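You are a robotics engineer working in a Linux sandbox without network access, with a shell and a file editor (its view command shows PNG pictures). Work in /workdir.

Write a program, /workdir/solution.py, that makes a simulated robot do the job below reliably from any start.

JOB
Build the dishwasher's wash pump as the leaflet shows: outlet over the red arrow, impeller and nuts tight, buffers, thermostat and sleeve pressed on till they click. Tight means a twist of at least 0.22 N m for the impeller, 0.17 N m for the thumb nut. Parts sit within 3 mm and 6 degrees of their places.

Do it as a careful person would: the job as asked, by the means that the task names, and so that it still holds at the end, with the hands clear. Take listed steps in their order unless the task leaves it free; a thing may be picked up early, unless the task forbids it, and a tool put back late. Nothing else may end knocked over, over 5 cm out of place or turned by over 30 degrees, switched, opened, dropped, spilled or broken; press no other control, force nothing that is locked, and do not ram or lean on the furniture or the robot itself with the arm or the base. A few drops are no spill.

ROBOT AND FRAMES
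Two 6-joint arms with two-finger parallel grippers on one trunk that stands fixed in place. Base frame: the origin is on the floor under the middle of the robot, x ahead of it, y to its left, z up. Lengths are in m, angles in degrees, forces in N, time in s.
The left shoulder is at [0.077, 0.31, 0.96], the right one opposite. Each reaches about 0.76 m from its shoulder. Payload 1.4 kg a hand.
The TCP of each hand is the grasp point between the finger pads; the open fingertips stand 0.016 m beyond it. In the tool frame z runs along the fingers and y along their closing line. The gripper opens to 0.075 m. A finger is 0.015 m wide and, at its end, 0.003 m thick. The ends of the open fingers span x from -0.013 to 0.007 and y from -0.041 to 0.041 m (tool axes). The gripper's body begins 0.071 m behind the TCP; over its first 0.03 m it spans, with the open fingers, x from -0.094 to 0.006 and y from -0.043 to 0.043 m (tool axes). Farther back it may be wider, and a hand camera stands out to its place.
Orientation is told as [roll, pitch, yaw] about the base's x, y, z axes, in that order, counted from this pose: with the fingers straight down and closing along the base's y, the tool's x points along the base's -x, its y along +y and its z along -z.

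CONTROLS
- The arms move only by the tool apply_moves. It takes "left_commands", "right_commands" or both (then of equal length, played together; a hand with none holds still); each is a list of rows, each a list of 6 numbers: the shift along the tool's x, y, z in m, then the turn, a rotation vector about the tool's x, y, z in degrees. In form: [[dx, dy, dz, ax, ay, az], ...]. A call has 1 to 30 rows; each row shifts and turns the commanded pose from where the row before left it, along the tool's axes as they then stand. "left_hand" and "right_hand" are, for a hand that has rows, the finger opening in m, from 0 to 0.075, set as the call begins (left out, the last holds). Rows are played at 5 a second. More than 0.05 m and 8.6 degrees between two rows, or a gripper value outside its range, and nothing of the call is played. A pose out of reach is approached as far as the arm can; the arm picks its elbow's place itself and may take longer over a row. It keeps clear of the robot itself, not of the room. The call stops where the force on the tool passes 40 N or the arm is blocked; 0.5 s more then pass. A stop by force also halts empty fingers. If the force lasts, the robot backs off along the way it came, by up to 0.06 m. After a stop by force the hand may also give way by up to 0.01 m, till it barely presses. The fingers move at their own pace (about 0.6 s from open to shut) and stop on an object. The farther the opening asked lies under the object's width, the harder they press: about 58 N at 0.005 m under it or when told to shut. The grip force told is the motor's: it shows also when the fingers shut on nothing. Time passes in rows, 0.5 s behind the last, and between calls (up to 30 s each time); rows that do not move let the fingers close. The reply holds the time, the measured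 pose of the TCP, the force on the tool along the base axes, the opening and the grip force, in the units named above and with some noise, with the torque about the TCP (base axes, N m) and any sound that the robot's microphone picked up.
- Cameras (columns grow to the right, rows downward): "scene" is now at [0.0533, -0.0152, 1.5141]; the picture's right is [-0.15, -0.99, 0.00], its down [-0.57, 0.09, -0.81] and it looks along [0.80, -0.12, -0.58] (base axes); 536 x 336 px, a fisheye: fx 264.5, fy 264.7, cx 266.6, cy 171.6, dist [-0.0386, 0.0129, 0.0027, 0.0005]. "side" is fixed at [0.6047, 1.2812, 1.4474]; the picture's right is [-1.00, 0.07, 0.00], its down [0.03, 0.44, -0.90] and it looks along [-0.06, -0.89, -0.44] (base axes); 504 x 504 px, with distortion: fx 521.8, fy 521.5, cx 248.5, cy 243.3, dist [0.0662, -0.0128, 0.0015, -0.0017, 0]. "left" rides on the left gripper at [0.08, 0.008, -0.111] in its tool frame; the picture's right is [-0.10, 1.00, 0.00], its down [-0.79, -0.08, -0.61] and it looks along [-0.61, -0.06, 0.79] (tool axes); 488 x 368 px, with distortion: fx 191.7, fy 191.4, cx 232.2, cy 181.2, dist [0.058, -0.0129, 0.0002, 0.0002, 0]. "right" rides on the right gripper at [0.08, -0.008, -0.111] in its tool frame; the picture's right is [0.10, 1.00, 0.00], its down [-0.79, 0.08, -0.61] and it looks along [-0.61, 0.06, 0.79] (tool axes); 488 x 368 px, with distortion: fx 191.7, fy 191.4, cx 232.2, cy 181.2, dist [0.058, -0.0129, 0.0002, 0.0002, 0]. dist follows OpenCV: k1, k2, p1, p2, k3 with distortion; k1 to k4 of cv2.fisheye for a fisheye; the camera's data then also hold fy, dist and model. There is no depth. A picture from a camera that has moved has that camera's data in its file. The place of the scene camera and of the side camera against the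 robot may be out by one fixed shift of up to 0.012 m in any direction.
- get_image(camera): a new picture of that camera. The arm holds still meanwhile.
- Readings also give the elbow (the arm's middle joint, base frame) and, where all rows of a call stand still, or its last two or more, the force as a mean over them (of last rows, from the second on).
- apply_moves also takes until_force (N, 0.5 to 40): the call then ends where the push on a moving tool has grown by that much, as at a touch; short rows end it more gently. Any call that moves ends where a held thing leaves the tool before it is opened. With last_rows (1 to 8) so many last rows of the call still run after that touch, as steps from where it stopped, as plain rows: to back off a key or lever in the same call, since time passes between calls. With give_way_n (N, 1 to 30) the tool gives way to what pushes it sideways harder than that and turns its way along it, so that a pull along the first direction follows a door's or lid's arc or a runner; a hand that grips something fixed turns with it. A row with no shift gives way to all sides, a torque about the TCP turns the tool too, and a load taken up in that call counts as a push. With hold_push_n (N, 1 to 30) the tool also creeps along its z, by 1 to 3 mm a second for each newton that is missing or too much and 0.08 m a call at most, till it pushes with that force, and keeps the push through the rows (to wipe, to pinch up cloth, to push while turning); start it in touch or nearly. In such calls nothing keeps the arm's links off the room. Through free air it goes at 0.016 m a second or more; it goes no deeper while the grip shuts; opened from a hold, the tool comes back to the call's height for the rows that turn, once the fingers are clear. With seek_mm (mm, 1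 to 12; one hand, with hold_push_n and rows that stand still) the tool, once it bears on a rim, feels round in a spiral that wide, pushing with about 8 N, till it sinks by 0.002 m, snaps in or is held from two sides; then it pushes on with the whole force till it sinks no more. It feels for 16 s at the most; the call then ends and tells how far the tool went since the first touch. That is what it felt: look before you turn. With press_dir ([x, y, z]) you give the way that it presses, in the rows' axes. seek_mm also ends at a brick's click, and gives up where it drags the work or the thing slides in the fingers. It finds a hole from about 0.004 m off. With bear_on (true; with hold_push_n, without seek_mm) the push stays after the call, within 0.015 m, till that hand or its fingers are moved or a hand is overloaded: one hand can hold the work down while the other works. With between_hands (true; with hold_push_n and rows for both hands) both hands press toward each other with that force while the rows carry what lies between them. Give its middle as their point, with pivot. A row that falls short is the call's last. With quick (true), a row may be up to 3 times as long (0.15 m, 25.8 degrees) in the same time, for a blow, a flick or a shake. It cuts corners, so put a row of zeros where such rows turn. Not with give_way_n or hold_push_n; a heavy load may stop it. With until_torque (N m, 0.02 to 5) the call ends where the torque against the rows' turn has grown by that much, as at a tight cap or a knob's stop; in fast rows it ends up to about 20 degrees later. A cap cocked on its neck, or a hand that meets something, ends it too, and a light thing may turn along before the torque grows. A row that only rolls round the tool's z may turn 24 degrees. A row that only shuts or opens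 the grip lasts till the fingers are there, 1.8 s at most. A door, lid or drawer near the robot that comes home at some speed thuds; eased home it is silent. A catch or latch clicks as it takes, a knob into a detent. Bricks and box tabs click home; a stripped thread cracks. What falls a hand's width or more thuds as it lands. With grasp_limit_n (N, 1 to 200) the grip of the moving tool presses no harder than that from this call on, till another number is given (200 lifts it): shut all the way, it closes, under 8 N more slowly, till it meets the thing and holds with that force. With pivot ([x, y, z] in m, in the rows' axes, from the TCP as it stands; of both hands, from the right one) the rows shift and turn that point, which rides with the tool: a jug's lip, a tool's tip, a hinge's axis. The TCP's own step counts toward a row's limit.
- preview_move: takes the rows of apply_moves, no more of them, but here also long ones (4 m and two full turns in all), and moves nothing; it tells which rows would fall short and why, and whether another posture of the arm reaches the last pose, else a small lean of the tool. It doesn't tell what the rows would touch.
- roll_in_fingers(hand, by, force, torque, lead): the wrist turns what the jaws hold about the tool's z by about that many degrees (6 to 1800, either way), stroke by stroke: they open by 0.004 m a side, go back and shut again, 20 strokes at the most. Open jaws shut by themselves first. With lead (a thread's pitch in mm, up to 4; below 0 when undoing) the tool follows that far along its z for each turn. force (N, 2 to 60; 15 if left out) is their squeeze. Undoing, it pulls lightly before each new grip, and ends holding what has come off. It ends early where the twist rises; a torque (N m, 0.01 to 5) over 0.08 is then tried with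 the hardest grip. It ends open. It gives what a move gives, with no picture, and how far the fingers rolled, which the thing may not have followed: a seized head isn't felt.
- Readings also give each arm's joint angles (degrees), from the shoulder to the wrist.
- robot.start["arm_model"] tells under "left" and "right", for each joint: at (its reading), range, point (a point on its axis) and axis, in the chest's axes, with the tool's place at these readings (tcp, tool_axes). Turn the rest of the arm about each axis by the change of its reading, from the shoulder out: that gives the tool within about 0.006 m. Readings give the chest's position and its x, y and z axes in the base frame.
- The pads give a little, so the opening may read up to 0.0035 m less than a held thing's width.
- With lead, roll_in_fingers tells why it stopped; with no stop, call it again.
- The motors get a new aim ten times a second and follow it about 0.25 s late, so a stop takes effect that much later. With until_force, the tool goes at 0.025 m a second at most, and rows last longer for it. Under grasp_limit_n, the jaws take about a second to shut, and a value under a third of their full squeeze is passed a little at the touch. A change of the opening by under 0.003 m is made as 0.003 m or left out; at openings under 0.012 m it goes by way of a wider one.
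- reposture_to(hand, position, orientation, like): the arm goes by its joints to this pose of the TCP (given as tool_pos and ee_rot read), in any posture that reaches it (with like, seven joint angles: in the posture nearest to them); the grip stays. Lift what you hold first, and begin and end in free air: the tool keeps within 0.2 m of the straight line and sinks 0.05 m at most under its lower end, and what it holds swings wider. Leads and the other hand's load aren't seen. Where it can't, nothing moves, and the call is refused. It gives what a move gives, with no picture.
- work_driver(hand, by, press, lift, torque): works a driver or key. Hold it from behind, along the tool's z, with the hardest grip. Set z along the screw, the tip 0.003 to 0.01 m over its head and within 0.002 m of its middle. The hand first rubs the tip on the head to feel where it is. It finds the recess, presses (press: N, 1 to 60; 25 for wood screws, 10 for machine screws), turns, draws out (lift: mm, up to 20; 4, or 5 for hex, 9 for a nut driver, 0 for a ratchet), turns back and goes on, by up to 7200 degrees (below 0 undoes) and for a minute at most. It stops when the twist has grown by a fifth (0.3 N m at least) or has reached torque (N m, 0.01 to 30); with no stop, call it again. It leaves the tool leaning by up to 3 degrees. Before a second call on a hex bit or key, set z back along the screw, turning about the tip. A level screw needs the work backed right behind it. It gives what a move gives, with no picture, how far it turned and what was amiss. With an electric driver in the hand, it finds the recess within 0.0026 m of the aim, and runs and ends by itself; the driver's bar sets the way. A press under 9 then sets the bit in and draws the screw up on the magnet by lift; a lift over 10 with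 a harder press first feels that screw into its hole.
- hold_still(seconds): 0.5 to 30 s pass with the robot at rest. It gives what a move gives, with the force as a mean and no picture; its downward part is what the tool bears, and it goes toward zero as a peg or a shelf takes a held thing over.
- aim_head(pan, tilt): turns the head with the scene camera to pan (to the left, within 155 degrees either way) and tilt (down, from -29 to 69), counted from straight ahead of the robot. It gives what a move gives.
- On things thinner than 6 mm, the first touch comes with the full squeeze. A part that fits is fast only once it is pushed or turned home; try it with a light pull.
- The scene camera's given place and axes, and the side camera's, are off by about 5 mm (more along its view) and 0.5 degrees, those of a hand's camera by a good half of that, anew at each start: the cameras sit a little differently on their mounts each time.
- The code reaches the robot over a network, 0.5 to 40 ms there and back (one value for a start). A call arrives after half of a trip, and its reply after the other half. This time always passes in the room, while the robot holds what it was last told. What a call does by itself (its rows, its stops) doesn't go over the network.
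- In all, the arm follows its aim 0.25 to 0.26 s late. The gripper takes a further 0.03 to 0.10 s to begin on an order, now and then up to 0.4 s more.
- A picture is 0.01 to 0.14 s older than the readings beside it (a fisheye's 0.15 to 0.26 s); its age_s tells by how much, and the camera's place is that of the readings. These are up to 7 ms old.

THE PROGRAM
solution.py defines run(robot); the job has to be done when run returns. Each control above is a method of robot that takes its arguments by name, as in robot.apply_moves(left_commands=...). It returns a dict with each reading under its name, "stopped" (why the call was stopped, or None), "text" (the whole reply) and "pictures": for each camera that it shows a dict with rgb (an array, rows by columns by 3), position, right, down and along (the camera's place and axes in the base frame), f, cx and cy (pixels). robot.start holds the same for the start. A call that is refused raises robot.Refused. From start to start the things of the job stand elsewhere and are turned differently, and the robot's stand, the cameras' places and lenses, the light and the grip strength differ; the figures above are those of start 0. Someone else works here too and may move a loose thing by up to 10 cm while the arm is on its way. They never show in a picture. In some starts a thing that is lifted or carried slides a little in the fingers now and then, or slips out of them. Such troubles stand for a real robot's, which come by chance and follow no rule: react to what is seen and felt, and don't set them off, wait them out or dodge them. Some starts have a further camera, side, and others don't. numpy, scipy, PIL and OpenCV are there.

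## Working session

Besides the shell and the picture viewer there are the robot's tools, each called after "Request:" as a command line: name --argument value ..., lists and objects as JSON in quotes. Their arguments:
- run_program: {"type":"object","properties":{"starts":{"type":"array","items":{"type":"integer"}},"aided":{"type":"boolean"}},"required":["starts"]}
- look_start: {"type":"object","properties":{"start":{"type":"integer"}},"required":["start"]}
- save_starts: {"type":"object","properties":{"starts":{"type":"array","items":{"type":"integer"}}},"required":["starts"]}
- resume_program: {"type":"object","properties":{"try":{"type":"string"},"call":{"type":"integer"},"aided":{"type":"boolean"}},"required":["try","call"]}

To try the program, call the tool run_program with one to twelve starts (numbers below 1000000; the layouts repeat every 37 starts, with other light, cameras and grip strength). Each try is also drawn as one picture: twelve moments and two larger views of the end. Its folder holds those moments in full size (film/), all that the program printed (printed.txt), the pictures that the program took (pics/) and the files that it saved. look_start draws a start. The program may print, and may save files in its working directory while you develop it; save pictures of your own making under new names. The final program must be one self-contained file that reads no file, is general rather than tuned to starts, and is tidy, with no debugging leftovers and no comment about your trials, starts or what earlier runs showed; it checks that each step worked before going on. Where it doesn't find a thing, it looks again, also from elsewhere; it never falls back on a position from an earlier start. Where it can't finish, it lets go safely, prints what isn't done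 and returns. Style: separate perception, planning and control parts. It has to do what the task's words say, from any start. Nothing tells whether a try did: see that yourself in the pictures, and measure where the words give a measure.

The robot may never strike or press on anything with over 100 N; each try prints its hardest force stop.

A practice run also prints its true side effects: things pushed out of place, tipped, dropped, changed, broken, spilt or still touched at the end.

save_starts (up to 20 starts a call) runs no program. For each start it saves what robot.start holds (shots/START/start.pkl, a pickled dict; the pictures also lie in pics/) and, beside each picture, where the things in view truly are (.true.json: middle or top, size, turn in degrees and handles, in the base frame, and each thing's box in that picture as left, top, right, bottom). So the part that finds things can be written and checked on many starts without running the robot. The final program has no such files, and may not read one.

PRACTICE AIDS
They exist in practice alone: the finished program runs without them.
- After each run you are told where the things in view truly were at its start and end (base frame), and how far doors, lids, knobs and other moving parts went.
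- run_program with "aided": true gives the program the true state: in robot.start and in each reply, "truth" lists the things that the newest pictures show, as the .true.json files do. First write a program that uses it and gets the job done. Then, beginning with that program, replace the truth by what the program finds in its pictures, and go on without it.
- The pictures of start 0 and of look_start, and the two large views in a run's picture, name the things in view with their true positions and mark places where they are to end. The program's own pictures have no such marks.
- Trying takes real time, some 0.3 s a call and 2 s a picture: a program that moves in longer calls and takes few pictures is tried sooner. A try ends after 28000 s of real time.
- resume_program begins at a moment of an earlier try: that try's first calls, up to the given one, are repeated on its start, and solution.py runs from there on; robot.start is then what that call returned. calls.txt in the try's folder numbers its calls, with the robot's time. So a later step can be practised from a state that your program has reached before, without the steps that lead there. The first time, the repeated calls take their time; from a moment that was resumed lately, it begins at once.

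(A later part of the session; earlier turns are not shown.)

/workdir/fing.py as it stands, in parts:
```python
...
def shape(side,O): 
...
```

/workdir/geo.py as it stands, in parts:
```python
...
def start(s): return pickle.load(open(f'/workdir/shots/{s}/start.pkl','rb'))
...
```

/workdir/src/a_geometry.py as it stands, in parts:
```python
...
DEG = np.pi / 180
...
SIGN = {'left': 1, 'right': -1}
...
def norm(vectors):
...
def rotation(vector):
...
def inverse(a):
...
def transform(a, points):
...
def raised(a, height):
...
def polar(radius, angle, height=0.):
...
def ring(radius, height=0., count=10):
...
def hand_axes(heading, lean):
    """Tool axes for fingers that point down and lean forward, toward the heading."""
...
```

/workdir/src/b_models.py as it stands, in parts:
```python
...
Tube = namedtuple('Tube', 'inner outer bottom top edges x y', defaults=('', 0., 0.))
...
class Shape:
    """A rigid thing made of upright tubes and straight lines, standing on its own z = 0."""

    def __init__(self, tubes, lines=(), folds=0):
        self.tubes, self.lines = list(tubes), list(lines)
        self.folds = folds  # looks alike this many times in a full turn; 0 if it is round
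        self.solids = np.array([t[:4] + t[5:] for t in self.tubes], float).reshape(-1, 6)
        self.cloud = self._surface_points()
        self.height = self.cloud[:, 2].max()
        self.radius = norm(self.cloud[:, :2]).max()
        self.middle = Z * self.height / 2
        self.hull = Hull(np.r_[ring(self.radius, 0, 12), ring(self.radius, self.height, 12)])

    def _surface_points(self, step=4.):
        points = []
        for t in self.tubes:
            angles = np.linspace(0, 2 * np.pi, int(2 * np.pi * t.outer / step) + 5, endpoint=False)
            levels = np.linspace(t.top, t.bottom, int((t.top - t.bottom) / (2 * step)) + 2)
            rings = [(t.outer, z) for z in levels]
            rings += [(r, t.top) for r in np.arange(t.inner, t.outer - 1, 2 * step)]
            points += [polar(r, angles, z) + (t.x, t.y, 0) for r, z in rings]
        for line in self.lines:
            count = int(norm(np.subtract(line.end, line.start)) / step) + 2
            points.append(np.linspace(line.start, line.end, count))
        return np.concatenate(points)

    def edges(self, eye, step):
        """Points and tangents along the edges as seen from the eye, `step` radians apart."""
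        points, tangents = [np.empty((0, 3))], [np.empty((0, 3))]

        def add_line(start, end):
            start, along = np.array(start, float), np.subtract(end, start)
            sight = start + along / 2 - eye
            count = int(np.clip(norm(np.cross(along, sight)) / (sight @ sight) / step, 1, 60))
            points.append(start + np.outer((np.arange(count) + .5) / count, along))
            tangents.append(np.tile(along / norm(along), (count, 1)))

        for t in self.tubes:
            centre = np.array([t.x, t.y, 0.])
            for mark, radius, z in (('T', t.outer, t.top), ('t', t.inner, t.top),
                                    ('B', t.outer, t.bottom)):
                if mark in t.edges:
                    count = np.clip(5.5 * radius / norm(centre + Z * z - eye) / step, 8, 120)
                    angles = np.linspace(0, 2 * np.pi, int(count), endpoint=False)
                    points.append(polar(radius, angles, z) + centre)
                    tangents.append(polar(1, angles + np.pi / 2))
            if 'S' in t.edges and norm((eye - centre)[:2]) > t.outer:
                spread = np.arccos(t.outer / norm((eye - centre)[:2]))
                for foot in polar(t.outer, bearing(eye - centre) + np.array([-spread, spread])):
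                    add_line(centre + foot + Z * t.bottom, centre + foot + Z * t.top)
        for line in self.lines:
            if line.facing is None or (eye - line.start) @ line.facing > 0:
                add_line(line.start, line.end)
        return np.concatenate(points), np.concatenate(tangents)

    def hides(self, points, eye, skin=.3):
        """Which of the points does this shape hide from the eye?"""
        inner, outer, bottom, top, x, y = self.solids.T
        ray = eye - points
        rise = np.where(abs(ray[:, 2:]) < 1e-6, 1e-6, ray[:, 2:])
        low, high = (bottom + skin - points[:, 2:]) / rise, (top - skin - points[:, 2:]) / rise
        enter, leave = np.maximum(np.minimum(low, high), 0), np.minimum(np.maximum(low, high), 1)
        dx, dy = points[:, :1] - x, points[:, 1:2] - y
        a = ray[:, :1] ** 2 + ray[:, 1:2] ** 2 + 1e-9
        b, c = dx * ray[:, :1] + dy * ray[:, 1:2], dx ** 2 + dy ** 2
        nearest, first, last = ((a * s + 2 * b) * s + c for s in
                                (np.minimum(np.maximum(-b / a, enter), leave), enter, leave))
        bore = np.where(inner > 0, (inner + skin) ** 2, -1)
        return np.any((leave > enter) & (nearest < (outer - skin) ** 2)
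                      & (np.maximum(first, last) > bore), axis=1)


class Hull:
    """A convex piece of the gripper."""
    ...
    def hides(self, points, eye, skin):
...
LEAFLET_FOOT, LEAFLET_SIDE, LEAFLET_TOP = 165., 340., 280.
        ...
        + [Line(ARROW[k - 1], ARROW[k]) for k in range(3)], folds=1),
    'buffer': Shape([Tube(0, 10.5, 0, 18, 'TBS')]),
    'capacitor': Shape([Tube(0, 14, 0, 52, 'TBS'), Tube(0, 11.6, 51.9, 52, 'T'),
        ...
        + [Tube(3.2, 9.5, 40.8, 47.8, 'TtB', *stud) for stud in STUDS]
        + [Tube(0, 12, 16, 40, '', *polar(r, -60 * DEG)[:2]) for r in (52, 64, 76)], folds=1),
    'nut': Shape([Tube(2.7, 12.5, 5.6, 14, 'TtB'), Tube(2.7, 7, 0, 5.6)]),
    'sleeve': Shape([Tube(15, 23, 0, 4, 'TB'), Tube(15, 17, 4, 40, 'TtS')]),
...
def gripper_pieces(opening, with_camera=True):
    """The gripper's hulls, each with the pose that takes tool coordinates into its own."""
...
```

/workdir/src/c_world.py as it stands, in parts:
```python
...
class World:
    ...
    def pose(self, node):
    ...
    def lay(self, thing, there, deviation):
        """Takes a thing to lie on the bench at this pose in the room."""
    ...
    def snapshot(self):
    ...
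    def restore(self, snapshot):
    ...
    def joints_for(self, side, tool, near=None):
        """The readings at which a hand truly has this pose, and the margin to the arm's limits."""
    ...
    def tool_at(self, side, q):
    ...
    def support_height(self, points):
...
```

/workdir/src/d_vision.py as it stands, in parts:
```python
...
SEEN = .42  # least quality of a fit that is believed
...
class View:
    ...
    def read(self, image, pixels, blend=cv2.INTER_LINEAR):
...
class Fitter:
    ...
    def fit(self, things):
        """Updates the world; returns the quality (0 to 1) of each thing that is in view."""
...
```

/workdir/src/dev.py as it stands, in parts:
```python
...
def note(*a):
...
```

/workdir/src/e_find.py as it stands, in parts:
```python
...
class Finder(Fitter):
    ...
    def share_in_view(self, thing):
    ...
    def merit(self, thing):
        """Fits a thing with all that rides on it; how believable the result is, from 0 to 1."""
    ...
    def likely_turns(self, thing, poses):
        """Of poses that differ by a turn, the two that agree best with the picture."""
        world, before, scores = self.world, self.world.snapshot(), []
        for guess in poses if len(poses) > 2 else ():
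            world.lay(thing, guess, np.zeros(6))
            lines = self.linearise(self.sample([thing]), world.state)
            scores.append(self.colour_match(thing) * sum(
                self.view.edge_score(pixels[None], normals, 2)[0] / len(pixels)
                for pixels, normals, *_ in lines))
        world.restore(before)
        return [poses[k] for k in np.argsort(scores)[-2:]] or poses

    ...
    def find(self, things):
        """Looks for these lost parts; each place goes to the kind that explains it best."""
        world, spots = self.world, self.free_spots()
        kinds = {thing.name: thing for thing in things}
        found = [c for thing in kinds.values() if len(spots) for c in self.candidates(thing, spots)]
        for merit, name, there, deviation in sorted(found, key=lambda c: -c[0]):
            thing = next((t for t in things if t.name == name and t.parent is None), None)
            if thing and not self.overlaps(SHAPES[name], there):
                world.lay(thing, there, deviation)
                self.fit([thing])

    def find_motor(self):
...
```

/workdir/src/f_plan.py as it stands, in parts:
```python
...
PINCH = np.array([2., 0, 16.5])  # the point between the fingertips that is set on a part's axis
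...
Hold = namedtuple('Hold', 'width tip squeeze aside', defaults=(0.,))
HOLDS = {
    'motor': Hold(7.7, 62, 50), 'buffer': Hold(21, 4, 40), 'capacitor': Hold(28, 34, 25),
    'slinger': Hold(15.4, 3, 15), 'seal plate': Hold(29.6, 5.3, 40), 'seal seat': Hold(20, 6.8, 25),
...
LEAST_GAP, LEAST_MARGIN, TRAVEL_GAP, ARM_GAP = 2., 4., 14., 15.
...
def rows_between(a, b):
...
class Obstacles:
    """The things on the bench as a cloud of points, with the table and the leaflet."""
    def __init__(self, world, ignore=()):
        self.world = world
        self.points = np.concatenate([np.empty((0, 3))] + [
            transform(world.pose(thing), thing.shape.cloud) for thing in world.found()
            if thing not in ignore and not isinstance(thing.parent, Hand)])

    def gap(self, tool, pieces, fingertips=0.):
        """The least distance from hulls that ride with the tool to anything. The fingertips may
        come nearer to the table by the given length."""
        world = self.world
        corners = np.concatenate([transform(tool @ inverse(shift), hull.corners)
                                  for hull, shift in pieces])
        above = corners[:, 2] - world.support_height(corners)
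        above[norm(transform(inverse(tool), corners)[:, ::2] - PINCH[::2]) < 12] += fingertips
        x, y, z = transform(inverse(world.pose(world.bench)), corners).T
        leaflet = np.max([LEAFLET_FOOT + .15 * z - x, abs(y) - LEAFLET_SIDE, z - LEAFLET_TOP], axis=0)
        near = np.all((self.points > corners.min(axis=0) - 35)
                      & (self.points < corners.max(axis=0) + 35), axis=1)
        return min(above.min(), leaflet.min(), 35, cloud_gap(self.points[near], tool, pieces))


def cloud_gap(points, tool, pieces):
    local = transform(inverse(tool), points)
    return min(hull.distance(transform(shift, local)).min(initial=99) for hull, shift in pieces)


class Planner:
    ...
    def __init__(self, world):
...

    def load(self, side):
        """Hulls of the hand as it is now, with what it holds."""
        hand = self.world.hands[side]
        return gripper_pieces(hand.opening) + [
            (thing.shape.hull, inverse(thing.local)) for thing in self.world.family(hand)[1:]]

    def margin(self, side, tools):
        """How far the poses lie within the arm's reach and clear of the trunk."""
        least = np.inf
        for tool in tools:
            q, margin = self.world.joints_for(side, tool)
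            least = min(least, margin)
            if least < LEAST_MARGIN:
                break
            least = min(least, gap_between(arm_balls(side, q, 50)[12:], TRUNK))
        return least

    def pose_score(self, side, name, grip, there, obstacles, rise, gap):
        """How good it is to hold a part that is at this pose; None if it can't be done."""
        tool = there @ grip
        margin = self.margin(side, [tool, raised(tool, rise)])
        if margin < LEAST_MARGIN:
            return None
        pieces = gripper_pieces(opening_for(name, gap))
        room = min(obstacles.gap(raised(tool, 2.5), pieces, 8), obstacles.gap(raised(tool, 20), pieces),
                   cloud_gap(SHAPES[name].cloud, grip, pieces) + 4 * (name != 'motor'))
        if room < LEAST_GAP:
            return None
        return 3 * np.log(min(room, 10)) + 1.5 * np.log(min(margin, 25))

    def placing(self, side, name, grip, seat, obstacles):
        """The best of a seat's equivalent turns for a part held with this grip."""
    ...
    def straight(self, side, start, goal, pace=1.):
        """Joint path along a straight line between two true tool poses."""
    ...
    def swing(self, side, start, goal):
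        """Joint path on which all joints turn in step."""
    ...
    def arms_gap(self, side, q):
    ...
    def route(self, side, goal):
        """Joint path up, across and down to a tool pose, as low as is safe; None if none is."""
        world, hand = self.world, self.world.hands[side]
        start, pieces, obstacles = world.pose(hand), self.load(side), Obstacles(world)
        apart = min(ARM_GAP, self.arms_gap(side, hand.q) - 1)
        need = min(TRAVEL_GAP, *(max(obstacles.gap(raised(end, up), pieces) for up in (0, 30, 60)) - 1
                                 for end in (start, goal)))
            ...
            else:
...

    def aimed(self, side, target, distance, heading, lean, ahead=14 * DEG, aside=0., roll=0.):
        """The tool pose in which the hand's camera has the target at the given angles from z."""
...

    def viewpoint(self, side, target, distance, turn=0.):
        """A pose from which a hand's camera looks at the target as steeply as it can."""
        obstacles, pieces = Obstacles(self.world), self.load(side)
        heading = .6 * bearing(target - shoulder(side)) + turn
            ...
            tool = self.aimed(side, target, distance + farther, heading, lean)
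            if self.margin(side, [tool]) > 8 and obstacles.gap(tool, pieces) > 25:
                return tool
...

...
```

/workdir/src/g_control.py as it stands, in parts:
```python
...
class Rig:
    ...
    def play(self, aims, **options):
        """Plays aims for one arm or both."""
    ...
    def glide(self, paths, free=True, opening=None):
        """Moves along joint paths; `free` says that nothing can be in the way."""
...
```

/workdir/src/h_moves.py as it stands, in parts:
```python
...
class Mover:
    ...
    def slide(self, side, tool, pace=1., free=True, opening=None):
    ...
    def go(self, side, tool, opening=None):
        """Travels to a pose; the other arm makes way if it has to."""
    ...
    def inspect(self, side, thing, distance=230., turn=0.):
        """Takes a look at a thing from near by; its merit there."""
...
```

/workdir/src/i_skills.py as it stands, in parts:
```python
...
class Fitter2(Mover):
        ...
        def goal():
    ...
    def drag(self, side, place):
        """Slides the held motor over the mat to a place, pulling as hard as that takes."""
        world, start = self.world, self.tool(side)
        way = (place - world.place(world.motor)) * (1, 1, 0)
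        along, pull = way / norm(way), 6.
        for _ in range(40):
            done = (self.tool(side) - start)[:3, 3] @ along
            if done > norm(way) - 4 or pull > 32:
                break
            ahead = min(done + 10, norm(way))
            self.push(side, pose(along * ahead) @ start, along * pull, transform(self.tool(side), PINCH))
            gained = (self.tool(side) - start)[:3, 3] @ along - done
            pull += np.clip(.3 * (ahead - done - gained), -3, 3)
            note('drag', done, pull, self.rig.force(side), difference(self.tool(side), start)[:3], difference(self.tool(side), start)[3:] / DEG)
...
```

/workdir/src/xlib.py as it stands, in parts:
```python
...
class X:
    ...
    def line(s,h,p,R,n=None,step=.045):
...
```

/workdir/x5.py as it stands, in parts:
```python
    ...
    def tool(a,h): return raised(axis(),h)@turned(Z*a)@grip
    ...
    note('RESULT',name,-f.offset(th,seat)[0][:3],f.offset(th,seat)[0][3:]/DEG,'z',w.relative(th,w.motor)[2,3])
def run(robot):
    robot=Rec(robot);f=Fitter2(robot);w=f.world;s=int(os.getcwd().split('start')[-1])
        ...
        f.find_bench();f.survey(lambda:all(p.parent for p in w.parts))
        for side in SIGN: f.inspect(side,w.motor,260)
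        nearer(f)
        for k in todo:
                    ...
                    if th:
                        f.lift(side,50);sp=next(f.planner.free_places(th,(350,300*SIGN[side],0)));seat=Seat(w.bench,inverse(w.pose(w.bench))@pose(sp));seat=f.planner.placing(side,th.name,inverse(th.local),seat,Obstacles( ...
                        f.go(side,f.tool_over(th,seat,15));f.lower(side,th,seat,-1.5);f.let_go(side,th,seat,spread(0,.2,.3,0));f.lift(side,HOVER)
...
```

View /workdir/v/a.png

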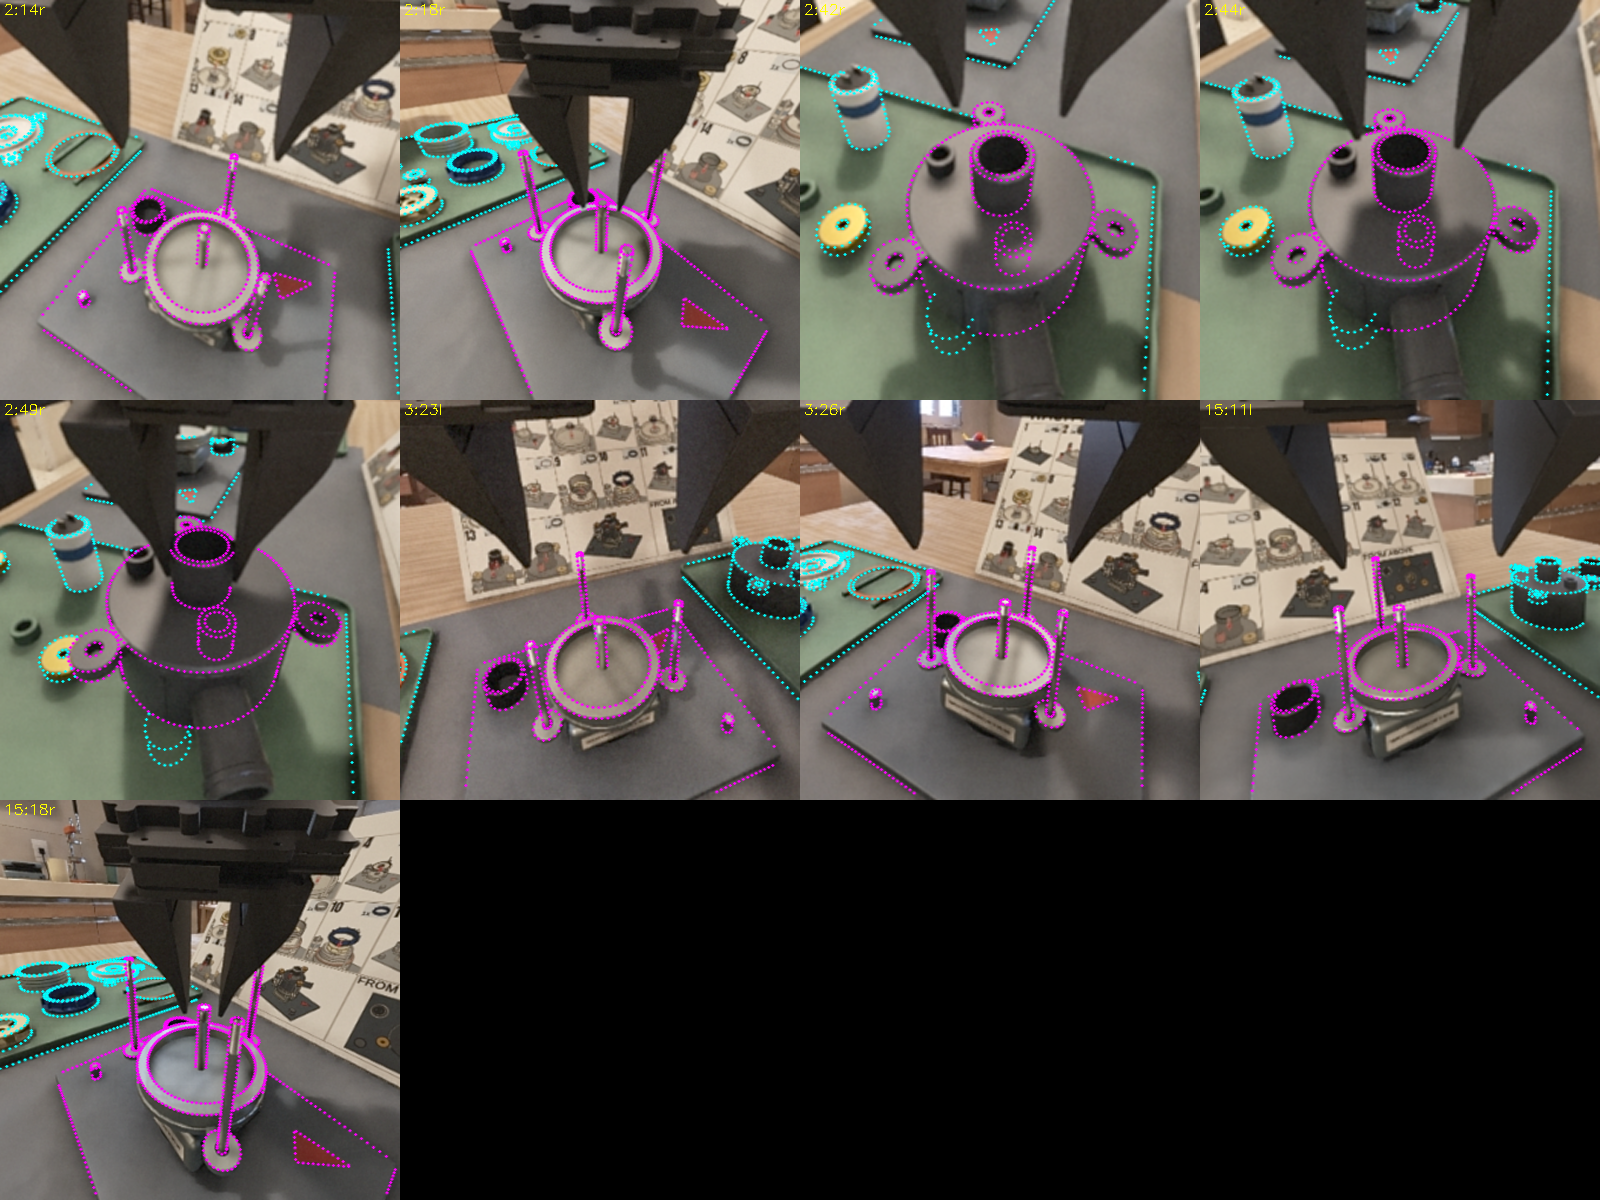

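```bash
cd /workdir; export OMP_NUM_THREADS=1 OPENBLAS_NUM_THREADS=1
python - <<'E'
def sub(p,*pairs):
    s=open(p).read()
    for a,b in pairs:
        assert a in s,(p,a)
        s=s.replace(a,b)
    open(p,'w').write(s)
open('ed.py','w').write('''def sub(p,*pairs):
    p='/workdir/'+p;s=open(p).read()
    for a,b in pairs:
        assert a in s,(p,a)
        s=s.replace(a,b)
    open(p,'w').write(s)
def cut(p,a,b,new):
    p='/workdir/'+p;s=open(p).read();i=s.index(a);j=s.index(b,i) if b else len(s);open(p,'w').write(s[:i]+new+s[j:])
''')
sub('src/b_models.py',
('''    def __init__(self, tubes, lines=(), folds=0):
        self.tubes, self.lines = list(tubes), list(lines)
''','''    def __init__(self, tubes, lines=(), folds=0, limbs=()):
        self.tubes, self.lines = list(tubes), list(lines)
        self.limbs = limbs  # further shapes, each with its pose in this one
'''),
("        self.hull = Hull(np.r_[ring(self.radius, 0, 12), ring(self.radius, self.height, 12)])\n",""),
("        return np.concatenate(points)\n\n    def edges","        return np.concatenate(points + [transform(at, limb.cloud) for at, limb in self.limbs])\n\n    def edges"),
('''                add_line(line.start, line.end)
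''','''                add_line(line.start, line.end)
        for at, limb in self.limbs:
            own_points, own_tangents = limb.edges(transform(inverse(at), eye), step)
            points.append(transform(at, own_points))
            tangents.append(own_tangents @ at[:3, :3].T)
'''),
('''        return np.any((leave > enter) & (nearest < (outer - skin) ** 2)
                      & (np.maximum(first, last) > bore), axis=1)
''','''        hidden = np.any((leave > enter) & (nearest < (outer - skin) ** 2)
                        & (np.maximum(first, last) > bore), axis=1)
        for at, limb in self.limbs:
            hidden |= limb.hides(transform(inverse(at), points), transform(inverse(at), eye))
        return hidden
'''),
('''
        + [Tube(0, 12, 16, 40, '', *polar(r, -60 * DEG)[:2]) for r in (52, 64, 76)], folds=1),''',''',
        folds=1, limbs=[(pose(Z * 30, rotation(Z * -60 * DEG) @ rotation(Y * 90 * DEG)),
                         Shape([Tube(0, 11, 44, 78, 'TS')]))]),'''),
("Shape([Tube(0, 10.5, 0, 18, 'TBS')])","Shape([Tube(0, 11, 0, 18, 'TB')])"),
("Tube(2.7, 12.5, 5.6, 14, 'TtB'), Tube(2.7, 7, 0, 5.6)","Tube(2.7, 12.3, 7.5, 14, 'TtB'), Tube(2.7, 7, 0, 7.5)"))
sub('src/e_find.py',
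("the two that agree best","the few that agree best"),
("np.argsort(scores)[-2:]","np.argsort(scores)[-2 - len(poses) // 8:]"),
('''                world.lay(thing, there, deviation)
                self.fit([thing])
''','''                before = world.snapshot()
                world.lay(thing, there, deviation)
                if self.merit(thing) * min(1, self.share_in_view(thing) + .35) < SEEN:
                    world.restore(before)
'''))
from ed import *
cut('src/f_plan.py','    def gap(self, tool, pieces','def cloud_gap','''    def gap(self, tool, pieces, load=NO_POINTS, fingertips=0.):
        """The least distance to anything from hulls and a load's points that ride with the tool.
        The fingertips may come nearer to the table by the given length."""
        world, load = self.world, transform(tool, load)
        corners = np.concatenate([transform(tool @ inverse(shift), hull.corners)
                                  for hull, shift in pieces] + [load])
        above = corners[:, 2] - world.support_height(corners)
        above[norm(transform(inverse(tool), corners)[:, ::2] - PINCH[::2]) < 12] += fingertips
        x, y, z = transform(inverse(world.pose(world.bench)), corners).T
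        leaflet = np.max([LEAFLET_FOOT + .15 * z - x, abs(y) - LEAFLET_SIDE, z - LEAFLET_TOP], axis=0)
        near = self.points[np.all((self.points > corners.min(axis=0) - 30)
                                  & (self.points < corners.max(axis=0) + 30), axis=1)]
        gap = min(above.min(), leaflet.min(), 30, cloud_gap(near, tool, pieces))
        if len(load) and len(near):
            gap = min(gap, cKDTree(near).query(load, distance_upper_bound=30)[0].min() - 2)
        return gap


''')
cut('src/f_plan.py','    def load(self, side):','    def margin(','''    def body(self, side):
        """The hulls of a hand as it is now, and the points of what it holds."""
        hand = self.world.hands[side]
        load = [transform(thing.local, thing.shape.cloud[::3])
                for thing in self.world.things if thing.parent is hand]
        return gripper_pieces(hand.opening), np.concatenate([NO_POINTS] + load)

''')
cut('src/f_plan.py','        start, pieces, obstacles = world.pose(hand), self.load(side)','    def aimed(','''        start, body, obstacles = world.pose(hand), self.body(side), Obstacles(world)
        apart = min(ARM_GAP, self.arms_gap(side, hand.q) - 1)
        roomiest = LEAST_GAP + 2, None
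        for level in min(start[2, 3], goal[2, 3]) + np.r_[0:301:25]:
            ends = [self.above(side, end, level) for end in (start, goal)]
            if ends[0] is None or ends[1] is None:
                continue
            first, last = (world.joints_for(side, end)[0] for end in ends)
            across, room = np.linspace(first, last, int(2 * rows_between(*ends)) + 2), np.inf
            for q in across[np.argsort(np.arange(len(across)) * .618 % 1)][::-1]:
                room = min(room, obstacles.gap(world.tool_at(side, q), *body))
                if room <= roomiest[0]:
                    break
            else:
                up = self.straight(side, start, ends[0]) if ends[0][2, 3] > start[2, 3] else []
                down = self.straight(side, ends[1], goal) if ends[1][2, 3] > goal[2, 3] else []
                path = up + self.swing(side, first, last) + down
                if all(self.arms_gap(side, q) > apart for q in path):
                    roomiest = room, path
                    if room > TRAVEL_GAP:
                        break
        return roomiest[1]

''')
sub('src/f_plan.py',("TRUNK = ","NO_POINTS = np.empty((0, 3))\nTRUNK = "),("np.concatenate([np.empty((0, 3))] + [","np.concatenate([NO_POINTS] + ["),("pieces, 8), obstacles","pieces, fingertips=8), obstacles"),
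("obstacles, pieces = Obstacles(self.world), self.load(side)","obstacles, body = Obstacles(self.world), self.body(side)"),("obstacles.gap(tool, pieces) > 25","obstacles.gap(tool, *body) > 25"),("'buffer': Hold(21,","'buffer': Hold(22,"))
sub('src/i_skills.py',('''        along, pull = way / norm(way), 6.
''','''        along, pull = way / norm(way), 7.
'''),("pull > 32","pull > 17"),("start, along * pull, transform","start, (along + .7 * Z) * pull, transform"),("np.clip(.3 * (ahead - done - gained), -3, 3)","np.clip(.2 * (ahead - done - gained), -2, 1.5)"),
('pulling as hard as that takes."""','pulling as hard as that takes, and\n        upward as well to ease its friction."""'))
sub('x5.py',("        for side in SIGN: f.inspect(side,w.motor,260)\n","        if s==2: joint_test(f)\n"),
("def run(robot):",'''def joint_test(f):
    w=f.world;side='left';arm=f.rig.arms[side];f.go(side,pose((390,60,930),hand_axes(-40*DEG,15*DEG)));f.slide(side,raised(f.tool(side),-15),.5)
    for j,steps in ((4,(.2,.2,-.2,-.2,.1,.1)),(3,(.2,.2,-.2,-.2,.1,.1)),(2,(.3,.3,-.3,-.3)),(1,(.3,.3,-.3,-.3)),(5,(.3,.3,-.3)),(0,(.2,.2,-.2))):
        for d in steps:
            q=arm.q;f.rig.glide({side:[q+np.eye(6)[j]*d*DEG]});q1=arm.q;f.rig.play({side:[arm.aim]});note('JT',j,d,(q1-q)/DEG,'later',(arm.q-q1)/DEG,'lag',(arm.aim-arm.q)/DEG)
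def run(robot):'''),
("seat=f.planner.placing(side,th.name,inverse(th.local),seat,Obstacles(w))[1]","seat=f.planner.placing(side,th.name,inverse(th.local),seat,Obstacles(w))[1] or seat"))
E
timeout 500 python fake.py x5.py "(520,20)"; grep -E "TROUBLE|END|Error|line " tmp/start999/notes.txt | cut -c1-200 | tail -14; bash mk.sh x5.py
```

```text
458.09999999999974 239
 327  458.1 TROUBLE no plan clamp ring
 327  458.1 END 46.81
```

Request:
run_program --starts '[3,15,29,2]'

```text
start 3: the program ran to its end; ended at 37 s after 27 calls; force stops 0; side effects: none; picture: runs/010_start3/film.png
truly, at the start (base frame, m): wash motor middle [0.57, 0.07, 0.804], turned -90.0 degrees; slinger ring middle [0.445, 0.45, 0.748], turned -90.0 degrees; seal plate middle [0.648, 0.415, 0.751], turned -90.0 degrees; seal seat middle [0.445, 0.4, 0.75], turned -90.0 degrees; spring seal middle [0.445, 0.348, 0.751], turned -90.0 degrees; housing gasket middle [0.658, 0.288, 0.754], turned -90.0 degrees; heater tube middle [0.523, 0.43, 0.758], turned -90.0 degrees; guide ring middle [0.538, 0.325, 0.754], turned -90.0 degrees; pump housing middle [0.648, -0.178, 0.781], turned -90.0 degrees; clamp ring middle [0.421, -0.375, 0.746], turned -54.0 degrees; motor capacitor middle [0.518, -0.132, 0.774], turned -90.0 degrees; impeller middle [0.458, 0.28, 0.752], turned -90.0 degrees; thumb nut middle [0.445, -0.15, 0.751], turned -90.0 degrees; thumb nut middle [0.39, -0.305, 0.747], turned 105.0 degrees; thumb nut middle [0.434, -0.196, 0.751], turned -70.0 degrees; thermostat middle [0.568, -0.208, 0.751], turned -91.0 degrees
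truly, at the end (base frame, m): wash motor middle [0.57, 0.07, 0.804], turned -90.0 degrees; slinger ring middle [0.445, 0.45, 0.748], turned -90.0 degrees; seal plate middle [0.648, 0.415, 0.751], turned -90.0 degrees; seal seat middle [0.445, 0.4, 0.75], turned -90.0 degrees; spring seal middle [0.445, 0.348, 0.751], turned -90.0 degrees; housing gasket middle [0.658, 0.288, 0.754], turned -90.0 degrees; heater tube middle [0.523, 0.43, 0.758], turned -90.0 degrees; guide ring middle [0.538, 0.325, 0.754], turned -90.0 degrees; pump housing middle [0.648, -0.178, 0.781], turned -90.0 degrees; clamp ring middle [0.421, -0.375, 0.746], turned -54.0 degrees; motor capacitor middle [0.518, -0.132, 0.774], turned -90.0 degrees; impeller middle [0.458, 0.28, 0.752], turned -90.0 degrees; thumb nut middle [0.445, -0.15, 0.751], turned -90.0 degrees; thumb nut middle [0.39, -0.305, 0.747], turned 105.0 degrees; thumb nut middle [0.434, -0.196, 0.751], turned -70.0 degrees; thermostat middle [0.568, -0.208, 0.751], turned -91.0 degrees

start 15: the program ran to its end; ended at 488 s after 496 calls; force stops 0; side effects: none; picture: runs/010_start15/film.png
truly, at the start (base frame, m): wash motor middle [0.57, -0.08, 0.804], turned -90.0 degrees; slinger ring middle [0.445, 0.3, 0.748], turned -90.0 degrees; seal plate middle [0.648, 0.265, 0.751], turned -90.0 degrees; seal seat middle [0.445, 0.25, 0.75], turned -90.0 degrees; spring seal middle [0.445, 0.198, 0.751], turned -90.0 degrees; housing gasket middle [0.658, 0.138, 0.754], turned -90.0 degrees; heater tube middle [0.523, 0.28, 0.758], turned -90.0 degrees; guide ring middle [0.538, 0.175, 0.754], turned -90.0 degrees; pump housing middle [0.648, -0.328, 0.781], turned -90.0 degrees; clamp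 ring middle [0.588, -0.455, 0.75], turned -90.0 degrees; motor capacitor middle [0.518, -0.282, 0.774], turned -90.0 degrees; impeller middle [0.458, 0.13, 0.752], turned -90.0 degrees; thumb nut middle [0.445, -0.3, 0.751], turned -90.0 degrees; thumb nut middle [0.474, -0.565, 0.747], turned -146.0 degrees; thumb nut middle [0.39, -0.379, 0.747], turned 99.0 degrees; thermostat middle [0.548, -0.334, 0.751], turned 146.0 degrees
truly, at the end (base frame, m): wash motor middle [0.461, -0.037, 0.804], turned -92.0 degrees; slinger ring middle [0.483, -0.038, 0.796], turned -40.0 degrees; seal plate middle [0.471, -0.038, 0.809], turned -92.0 degrees; seal seat middle [0.462, -0.037, 0.813], turned -170.0 degrees; spring seal middle [0.437, -0.025, 0.817], turned -111.0 degrees; housing gasket middle [0.658, 0.138, 0.754], turned -90.0 degrees; heater tube middle [0.523, 0.28, 0.758], turned -90.0 degrees; guide ring middle [0.538, 0.175, 0.754], turned -90.0 degrees; pump housing middle [0.648, -0.328, 0.781], turned -90.0 degrees; clamp ring middle [0.588, -0.455, 0.75], turned -90.0 degrees; motor capacitor middle [0.518, -0.282, 0.774], turned -90.0 degrees; impeller middle [0.461, -0.037, 0.841], turned -72.0 degrees; thumb nut middle [0.445, -0.3, 0.751], turned -90.0 degrees; thumb nut middle [0.39, -0.379, 0.747], turned 99.0 degrees; thermostat middle [0.548, -0.334, 0.751], turned 146.0 degrees; inlet sleeve middle [0.668, -0.455, 0.764], turned -90.0 degrees

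start 29: the program ran to its end; ended at 250 s after 260 calls; force stops 0; side effects: none; picture: runs/010_start29/film.png
truly, at the start (base frame, m): wash motor middle [0.574, 0.063, 0.804], turned -87.0 degrees; slinger ring middle [0.445, 0.45, 0.748], turned -90.0 degrees; seal plate middle [0.648, 0.415, 0.751], turned -90.0 degrees; seal seat middle [0.445, 0.4, 0.75], turned -90.0 degrees; spring seal middle [0.445, 0.348, 0.751], turned -90.0 degrees; housing gasket middle [0.658, 0.288, 0.754], turned -90.0 degrees; heater tube middle [0.523, 0.43, 0.758], turned -90.0 degrees; guide ring middle [0.538, 0.325, 0.754], turned -90.0 degrees; pump housing middle [0.65, -0.181, 0.781], turned -90.0 degrees; clamp ring middle [0.59, -0.308, 0.75], turned -90.0 degrees; motor capacitor middle [0.52, -0.135, 0.774], turned -90.0 degrees; impeller middle [0.458, 0.28, 0.752], turned -90.0 degrees; thumb nut middle [0.447, -0.153, 0.751], turned -90.0 degrees; thumb nut middle [0.436, -0.248, 0.751], turned -66.0 degrees; thumb nut middle [0.5, -0.178, 0.751], turned 101.0 degrees; thermostat middle [0.593, -0.395, 0.747], turned -75.0 degrees
truly, at the end (base frame, m): wash motor middle [0.467, 0.03, 0.804], turned -83.0 degrees; slinger ring middle [0.445, 0.45, 0.749], turned -90.0 degrees; seal plate middle [0.478, 0.031, 0.809], turned -83.0 degrees; seal seat middle [0.445, 0.4, 0.75], turned -90.0 degrees; spring seal middle [0.445, 0.348, 0.751], turned -90.0 degrees; housing gasket middle [0.469, 0.03, 0.811], turned -138.0 degrees; heater tube middle [0.468, 0.03, 0.821], turned -145.0 degrees; guide ring middle [0.468, 0.03, 0.839], turned -123.0 degrees; pump housing middle [0.479, 0.024, 0.85], turned -83.0 degrees; clamp ring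 middle [0.59, -0.308, 0.75], turned -90.0 degrees; motor capacitor middle [0.52, -0.135, 0.774], turned -90.0 degrees; impeller middle [0.458, 0.28, 0.753], turned -90.0 degrees; thumb nut middle [0.447, -0.153, 0.751], turned -90.0 degrees; thumb nut middle [0.436, -0.248, 0.751], turned -66.0 degrees; thumb nut middle [0.5, -0.178, 0.751], turned 101.0 degrees; inlet sleeve middle [0.67, -0.308, 0.764], turned -90.0 degrees

start 2: the program ran to its end; ended at 160 s after 155 calls; force stops 0; side effects: wp sensor is still touched; picture: runs/010_start2/film.png
truly, at the start (base frame, m): wash motor middle [0.47, -0.03, 0.804], turned -90.0 degrees; slinger ring middle [0.345, 0.35, 0.748], turned -90.0 degrees; seal plate middle [0.548, 0.315, 0.751], turned -90.0 degrees; seal seat middle [0.345, 0.3, 0.75], turned -90.0 degrees; spring seal middle [0.369, 0.24, 0.751], turned -51.0 degrees; housing gasket middle [0.558, 0.188, 0.754], turned -90.0 degrees; heater tube middle [0.423, 0.33, 0.758], turned -90.0 degrees; guide ring middle [0.438, 0.225, 0.754], turned -90.0 degrees; pump housing middle [0.548, -0.278, 0.781], turned -90.0 degrees; clamp ring middle [0.488, -0.405, 0.75], turned -90.0 degrees; motor capacitor middle [0.418, -0.232, 0.774], turned -90.0 degrees; impeller middle [0.358, 0.18, 0.752], turned -90.0 degrees; thumb nut middle [0.345, -0.25, 0.751], turned -90.0 degrees; thumb nut middle [0.345, -0.31, 0.751], turned -90.0 degrees; thumb nut middle [0.458, -0.3, 0.751], turned 61.0 degrees; thermostat middle [0.429, -0.521, 0.747], turned -103.0 degrees
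truly, at the end (base frame, m): wash motor middle [0.401, 0.0, 0.804], turned -92.0 degrees; slinger ring middle [0.345, 0.35, 0.748], turned -90.0 degrees; seal plate middle [0.548, 0.315, 0.751], turned -90.0 degrees; seal seat middle [0.345, 0.3, 0.75], turned -90.0 degrees; spring seal middle [0.369, 0.24, 0.751], turned -51.0 degrees; housing gasket middle [0.558, 0.188, 0.754], turned -90.0 degrees; heater tube middle [0.423, 0.33, 0.758], turned -90.0 degrees; guide ring middle [0.438, 0.225, 0.754], turned -90.0 degrees; pump housing middle [0.389, -0.004, 0.839], turned 149.0 degrees; clamp ring middle [0.488, -0.405, 0.75], turned -90.0 degrees; motor capacitor middle [0.418, -0.232, 0.774], turned -90.0 degrees; impeller middle [0.358, 0.18, 0.752], turned -90.0 degrees; thumb nut middle [0.345, -0.25, 0.751], turned -90.0 degrees; thumb nut middle [0.345, -0.31, 0.751], turned -90.0 degrees; thumb nut middle [0.458, -0.3, 0.751], turned 61.0 degrees; thermostat middle [0.362, -0.003, 0.916], turned -138.0 degrees
```

```bash
cd /workdir; echo == 3; tail -n 14 runs/010_start3/notes.txt | cut -c1-170 | grep -v "^    "; echo == 29; grep -E "STEP|plan|gripped|in hand|threaded|down|SEATED|RESULT|TROUBLE|SOUND|CLICK|lost|END|motor" runs/010_start29/notes.txt | grep -v " look " | cut -c1-170; echo == JT; grep JT runs/010_start2/notes.txt | cut -c12-150
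```

```text
== 3
  25   34.5 look left {motor:0.57}
  26   36.1 at grip motor [-0.53  0.65 -3.34] [-0.07  0.29  0.3 ]
  27   37.2 Traceback (most recent call last):
  File "solution.py", line 2068, in run
  File "solution.py", line 1988, in nearer
  File "solution.py", line 1795, in pick
<run_path>.Trouble: the fingers came down on something

  27   37.2 END 65.62
== 29
   6    7.1 motor 0.61 [ 3.85 -7.71 -0.  ]
  12   20.2 motor at [583.73  63.39 740.  ] want [463.73  29.6  740.  ]
  19   28.6 at grip motor [ 0.59 -0.07 -2.38] [ 0.1  -0.41 -2.7 ]
  21   30.8 gripped motor 7.70 51.40
  42   57.4 motor now [476.78  28.21 740.01] 6.87
  42   57.4 STEP 4 seal plate 100.50
  42   57.4 plan seal plate left 15.81 motor lean 36.00 heading 6.87
  49   66.9 gripped seal plate 28.80 35.80
  51   68.0 in hand [-0.65  0.05 -0.14] [-0.42  0.46 -0.35]
  74   87.1 threaded? 66 -4.87 [0.3  0.64] [-1.0, 1.1, 0.0]
  79   92.6 down False 0.80
  81   92.6 SEATED seal plate [-0.28 -0.6   0.49] [-0.74 -0.35 -0.94]
  87   97.2 RESULT seal plate [-0.11 -0.02  0.44] [ 0.19 -0.45 -0.06] z 62.44
  87   97.2 STEP 8 gasket 184.92
  87   97.2 plan gasket left 16.07 seal plate lean 35.76 heading -38.00
  95  109.2 gripped gasket 3.80 13.60
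  97  110.4 in hand [ 0.61 -0.41 -3.34] [ 0.56 -0.33 -2.19]
 111  122.1 SEATED gasket [-0.18 -1.31 11.89] [ 0.14  0.12 -0.  ]
 117  126.6 RESULT gasket [ 0.98 -0.83  6.53] [-1.01 -0.98 -0.  ] z 73.48
 117  126.6 STEP 9 heater tube 248.55
 117  126.6 plan heater tube left 19.14 seal plate lean 14.86 heading -37.25
 132  139.1 gripped heater tube 71.50 28.00
 134  140.4 in hand [-1.28 -0.03 -1.25] [ 0.08 -0.4   0.71]
 166  169.2 threaded? 9.50 -4.16 [-0.11  0.59] [-1.9, 0.9, -1.1]
 167  170.2 down True -0.51
 169  170.2 SEATED heater tube [ 0.33 -1.46  0.87] [-0.36  0.61 -0.  ]
 175  174.7 RESULT heater tube [ 0.65 -0.1   0.04] [-0.07  0.21 -0.  ] z 66.96
 175  174.7 STEP 10 guide ring 350.68
 175  174.7 plan guide ring left 20.49 heater tube lean 15.05 heading -31.08
 187  184.8 gripped guide ring 71.50 16.40
 189  185.9 in hand [-0.45 -0.04  0.16] [ 0.08 -0.27  1.89]
 206  200.4 threaded? 14.50 -3.74 [-0.24  0.23] [-4.7, 3.0, 0.1]
 207  201.6 down True -3.53
 209  201.6 SEATED guide ring [-0.57  0.14 -2.98] [-1.72 -2.11  0.  ]
 215  206.8 RESULT guide ring [-0.72  0.14 -5.47] [-0.04 -0.26  0.  ] z 89.44
 215  206.8 STEP 11 housing 416.49
 215  206.8 plan housing right 18.71 motor lean 36.02 heading 23.47
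 225  221.2 gripped housing 28.60 47.40
 227  222.3 in hand [-4.67 -0.01 -3.67] [ 1.3  -0.02  1.26]
 247  238.7 threaded? 16.70 -2.98 [-0.24 -0.35] [-1.9, -1.4, -0.5]
 248  239.8 down False 6.94
 252  245.2 CLICK False
 254  245.2 SEATED housing [0.45 0.67 3.6 ] [-0.38  0.22  0.13]
 260  249.6 RESULT housing [0.31 0.34 3.39] [-0.27  0.19  0.3 ] z 73.89
 260  249.6 END 541.87
== JT
 JT 4 0.20 [ 0.02  0.27 -0.02  0.08  0.2  -0.11] later [-0.01  0.   -0.01 -0.01 -0.    0.01] lag [-0.22  0.53  0.21 -0.26  0.45 -0.18]
 JT 4 0.20 [-0.04  0.02  0.   -0.02  0.4  -0.08] later [-0.02  0.01  0.01 -0.01 -0.    0.01] lag [-0.16  0.5   0.2  -0.24  0.25 -0.11]
 JT 4 -0.20 [ 0.   -0.02 -0.01 -0.04 -0.27  0.01] later [-0.01 -0.01  0.01  0.01  0.05  0.  ] lag [-0.15  0.52  0.2  -0.2  -0.33 -0.12]
 JT 4 -0.20 [ 0.  -0.   0.   0.  -0.1 -0. ] later [-0.01  0.    0.01 -0.   -0.    0.  ] lag [-0.14  0.52  0.18 -0.2  -0.4  -0.12]
 JT 4 0.10 [ 0.08 -0.    0.21 -0.2   0.21 -0.04] later [-0.06  0.    0.   -0.   -0.01  0.03] lag [-0.16  0.52 -0.03  0.    0.2  -0.11]
 JT 4 0.10 [ 0.06 -0.   -0.    0.    0.01 -0.03] later [0. 0. 0. 0. 0. 0.] lag [-0.22  0.52 -0.03  0.    0.31 -0.08]
 JT 3 0.20 [-0.11  0.02  0.    0.32  0.25 -0.05] later [ 0.01 -0.02  0.01 -0.02 -0.05 -0.  ] lag [-0.12  0.52 -0.03  0.21  0.12 -0.03]
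 JT 3 0.20 [ 0.   -0.01  0.02  0.01  0.   -0.  ] later [-0.01  0.02 -0.   -0.01 -0.    0.01] lag [-0.12  0.52 -0.05  0.42  0.12 -0.03]
 JT 3 -0.20 [ 0.04  0.01 -0.01 -0.27 -0.07 -0.01] later [-0.02  0.01  0.   -0.01  0.05  0.01] lag [-0.13  0.5  -0.04 -0.17  0.14 -0.03]
 JT 3 -0.20 [ 0.01  0.04 -0.03  0.    0.   -0.  ] later [0. 0. 0. 0. 0. 0.] lag [-0.14  0.47 -0.01 -0.4   0.14 -0.03]
 JT 3 0.10 [-0.04 -0.02  0.01  0.04  0.01  0.02] later [0. 0. 0. 0. 0. 0.] lag [-0.1   0.48 -0.02  0.39  0.13 -0.04]
 JT 3 0.10 [ 0.01 -0.    0.01  0.04  0.   -0.01] later [0. 0. 0. 0. 0. 0.] lag [-0.11  0.48 -0.03  0.43  0.12 -0.04]
 JT 2 0.30 [ 0.07 -0.01  0.32  0.31  0.01 -0.04] later [-0.08  0.01  0.14 -0.    0.01 -0.01] lag [-0.1   0.49  0.35  0.12  0.11  0.01]
 JT 2 0.30 [-0.01  0.    0.26  0.15  0.01  0.  ] later [-0.    0.03 -0.01  0.02  0.    0.  ] lag [-0.09  0.46  0.55 -0.05  0.09  0.01]
 JT 2 -0.30 [-0.01  0.18 -0.54  0.27 -0.    0.  ] later [ 0.01 -0.01  0.02 -0.09 -0.   -0.01] lag [-0.09  0.29 -0.2  -0.23  0.1   0.01]
 JT 2 -0.30 [-0.03  0.03 -0.56  0.23 -0.01  0.02] later [ 0.05 -0.01 -0.01  0.01 -0.04  0.02] lag [-0.12  0.27  0.01 -0.46  0.15 -0.03]
 JT 1 0.30 [-0.01  0.33  0.04 -0.3   0.05  0.  ] later [-0.01  0.   -0.01 -0.01 -0.    0.01] lag [-0.1   0.7  -0.02 -0.15  0.1  -0.04]
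 JT 1 0.30 [-0.04  0.05  0.05 -0.03 -0.01 -0.03] later [0. 0. 0. 0. 0. 0.] lag [-0.07  0.97 -0.06 -0.12  0.11 -0.  ]
 JT 1 -0.30 [-0.03 -0.15  0.04 -0.06 -0.01  0.02] later [ 0.03  0.   -0.   -0.    0.01 -0.02] lag [-0.07 -0.94 -0.1  -0.06  0.11 -0.01]
 JT 1 -0.30 [-0.01  0.02 -0.05  0.14  0.    0.01] later [ 0.01 -0.   -0.01  0.    0.   -0.  ] lag [-0.06 -1.2  -0.04 -0.2   0.11 -0.01]
 JT 5 0.30 [ 0.06 -0.21  0.03 -0.05 -0.1   0.42] later [ 0.02  0.01  0.   -0.01  0.   -0.01] lag [-0.14 -1.   -0.06 -0.14  0.21  0.53]
 JT 5 0.30 [0. 0. 0. 0. 0. 0.] later [ 0.   -0.01 -0.    0.01 -0.    0.  ] lag [-0.14 -0.99 -0.06 -0.15  0.21  0.85]
 JT 5 -0.30 [-0.02  0.   -0.    0.    0.06 -0.33] later [ 0.01 -0.01 -0.    0.01  0.    0.05] lag [-0.12 -0.98 -0.05 -0.15  0.14 -0.3 ]
 JT 0 0.20 [ 0.26 -0.17 -0.   -0.03  0.02 -0.12] later [ 0.02  0.   -0.   -0.    0.   -0.01] lag [ 0.25 -0.82 -0.05 -0.13  0.12 -0.16]
 JT 0 0.20 [ 0.19  0.03 -0.03  0.03 -0.    0.  ] later [0. 0. 0. 0. 0. 0.] lag [ 0.29 -0.85 -0.02 -0.15  0.12 -0.17]
 JT 0 -0.20 [-0.32 -0.13  0.1  -0.07 -0.01  0.01] later [-0.01  0.    0.01 -0.   -0.    0.  ] lag [-0.26 -0.72 -0.13 -0.08  0.13 -0.18]
```

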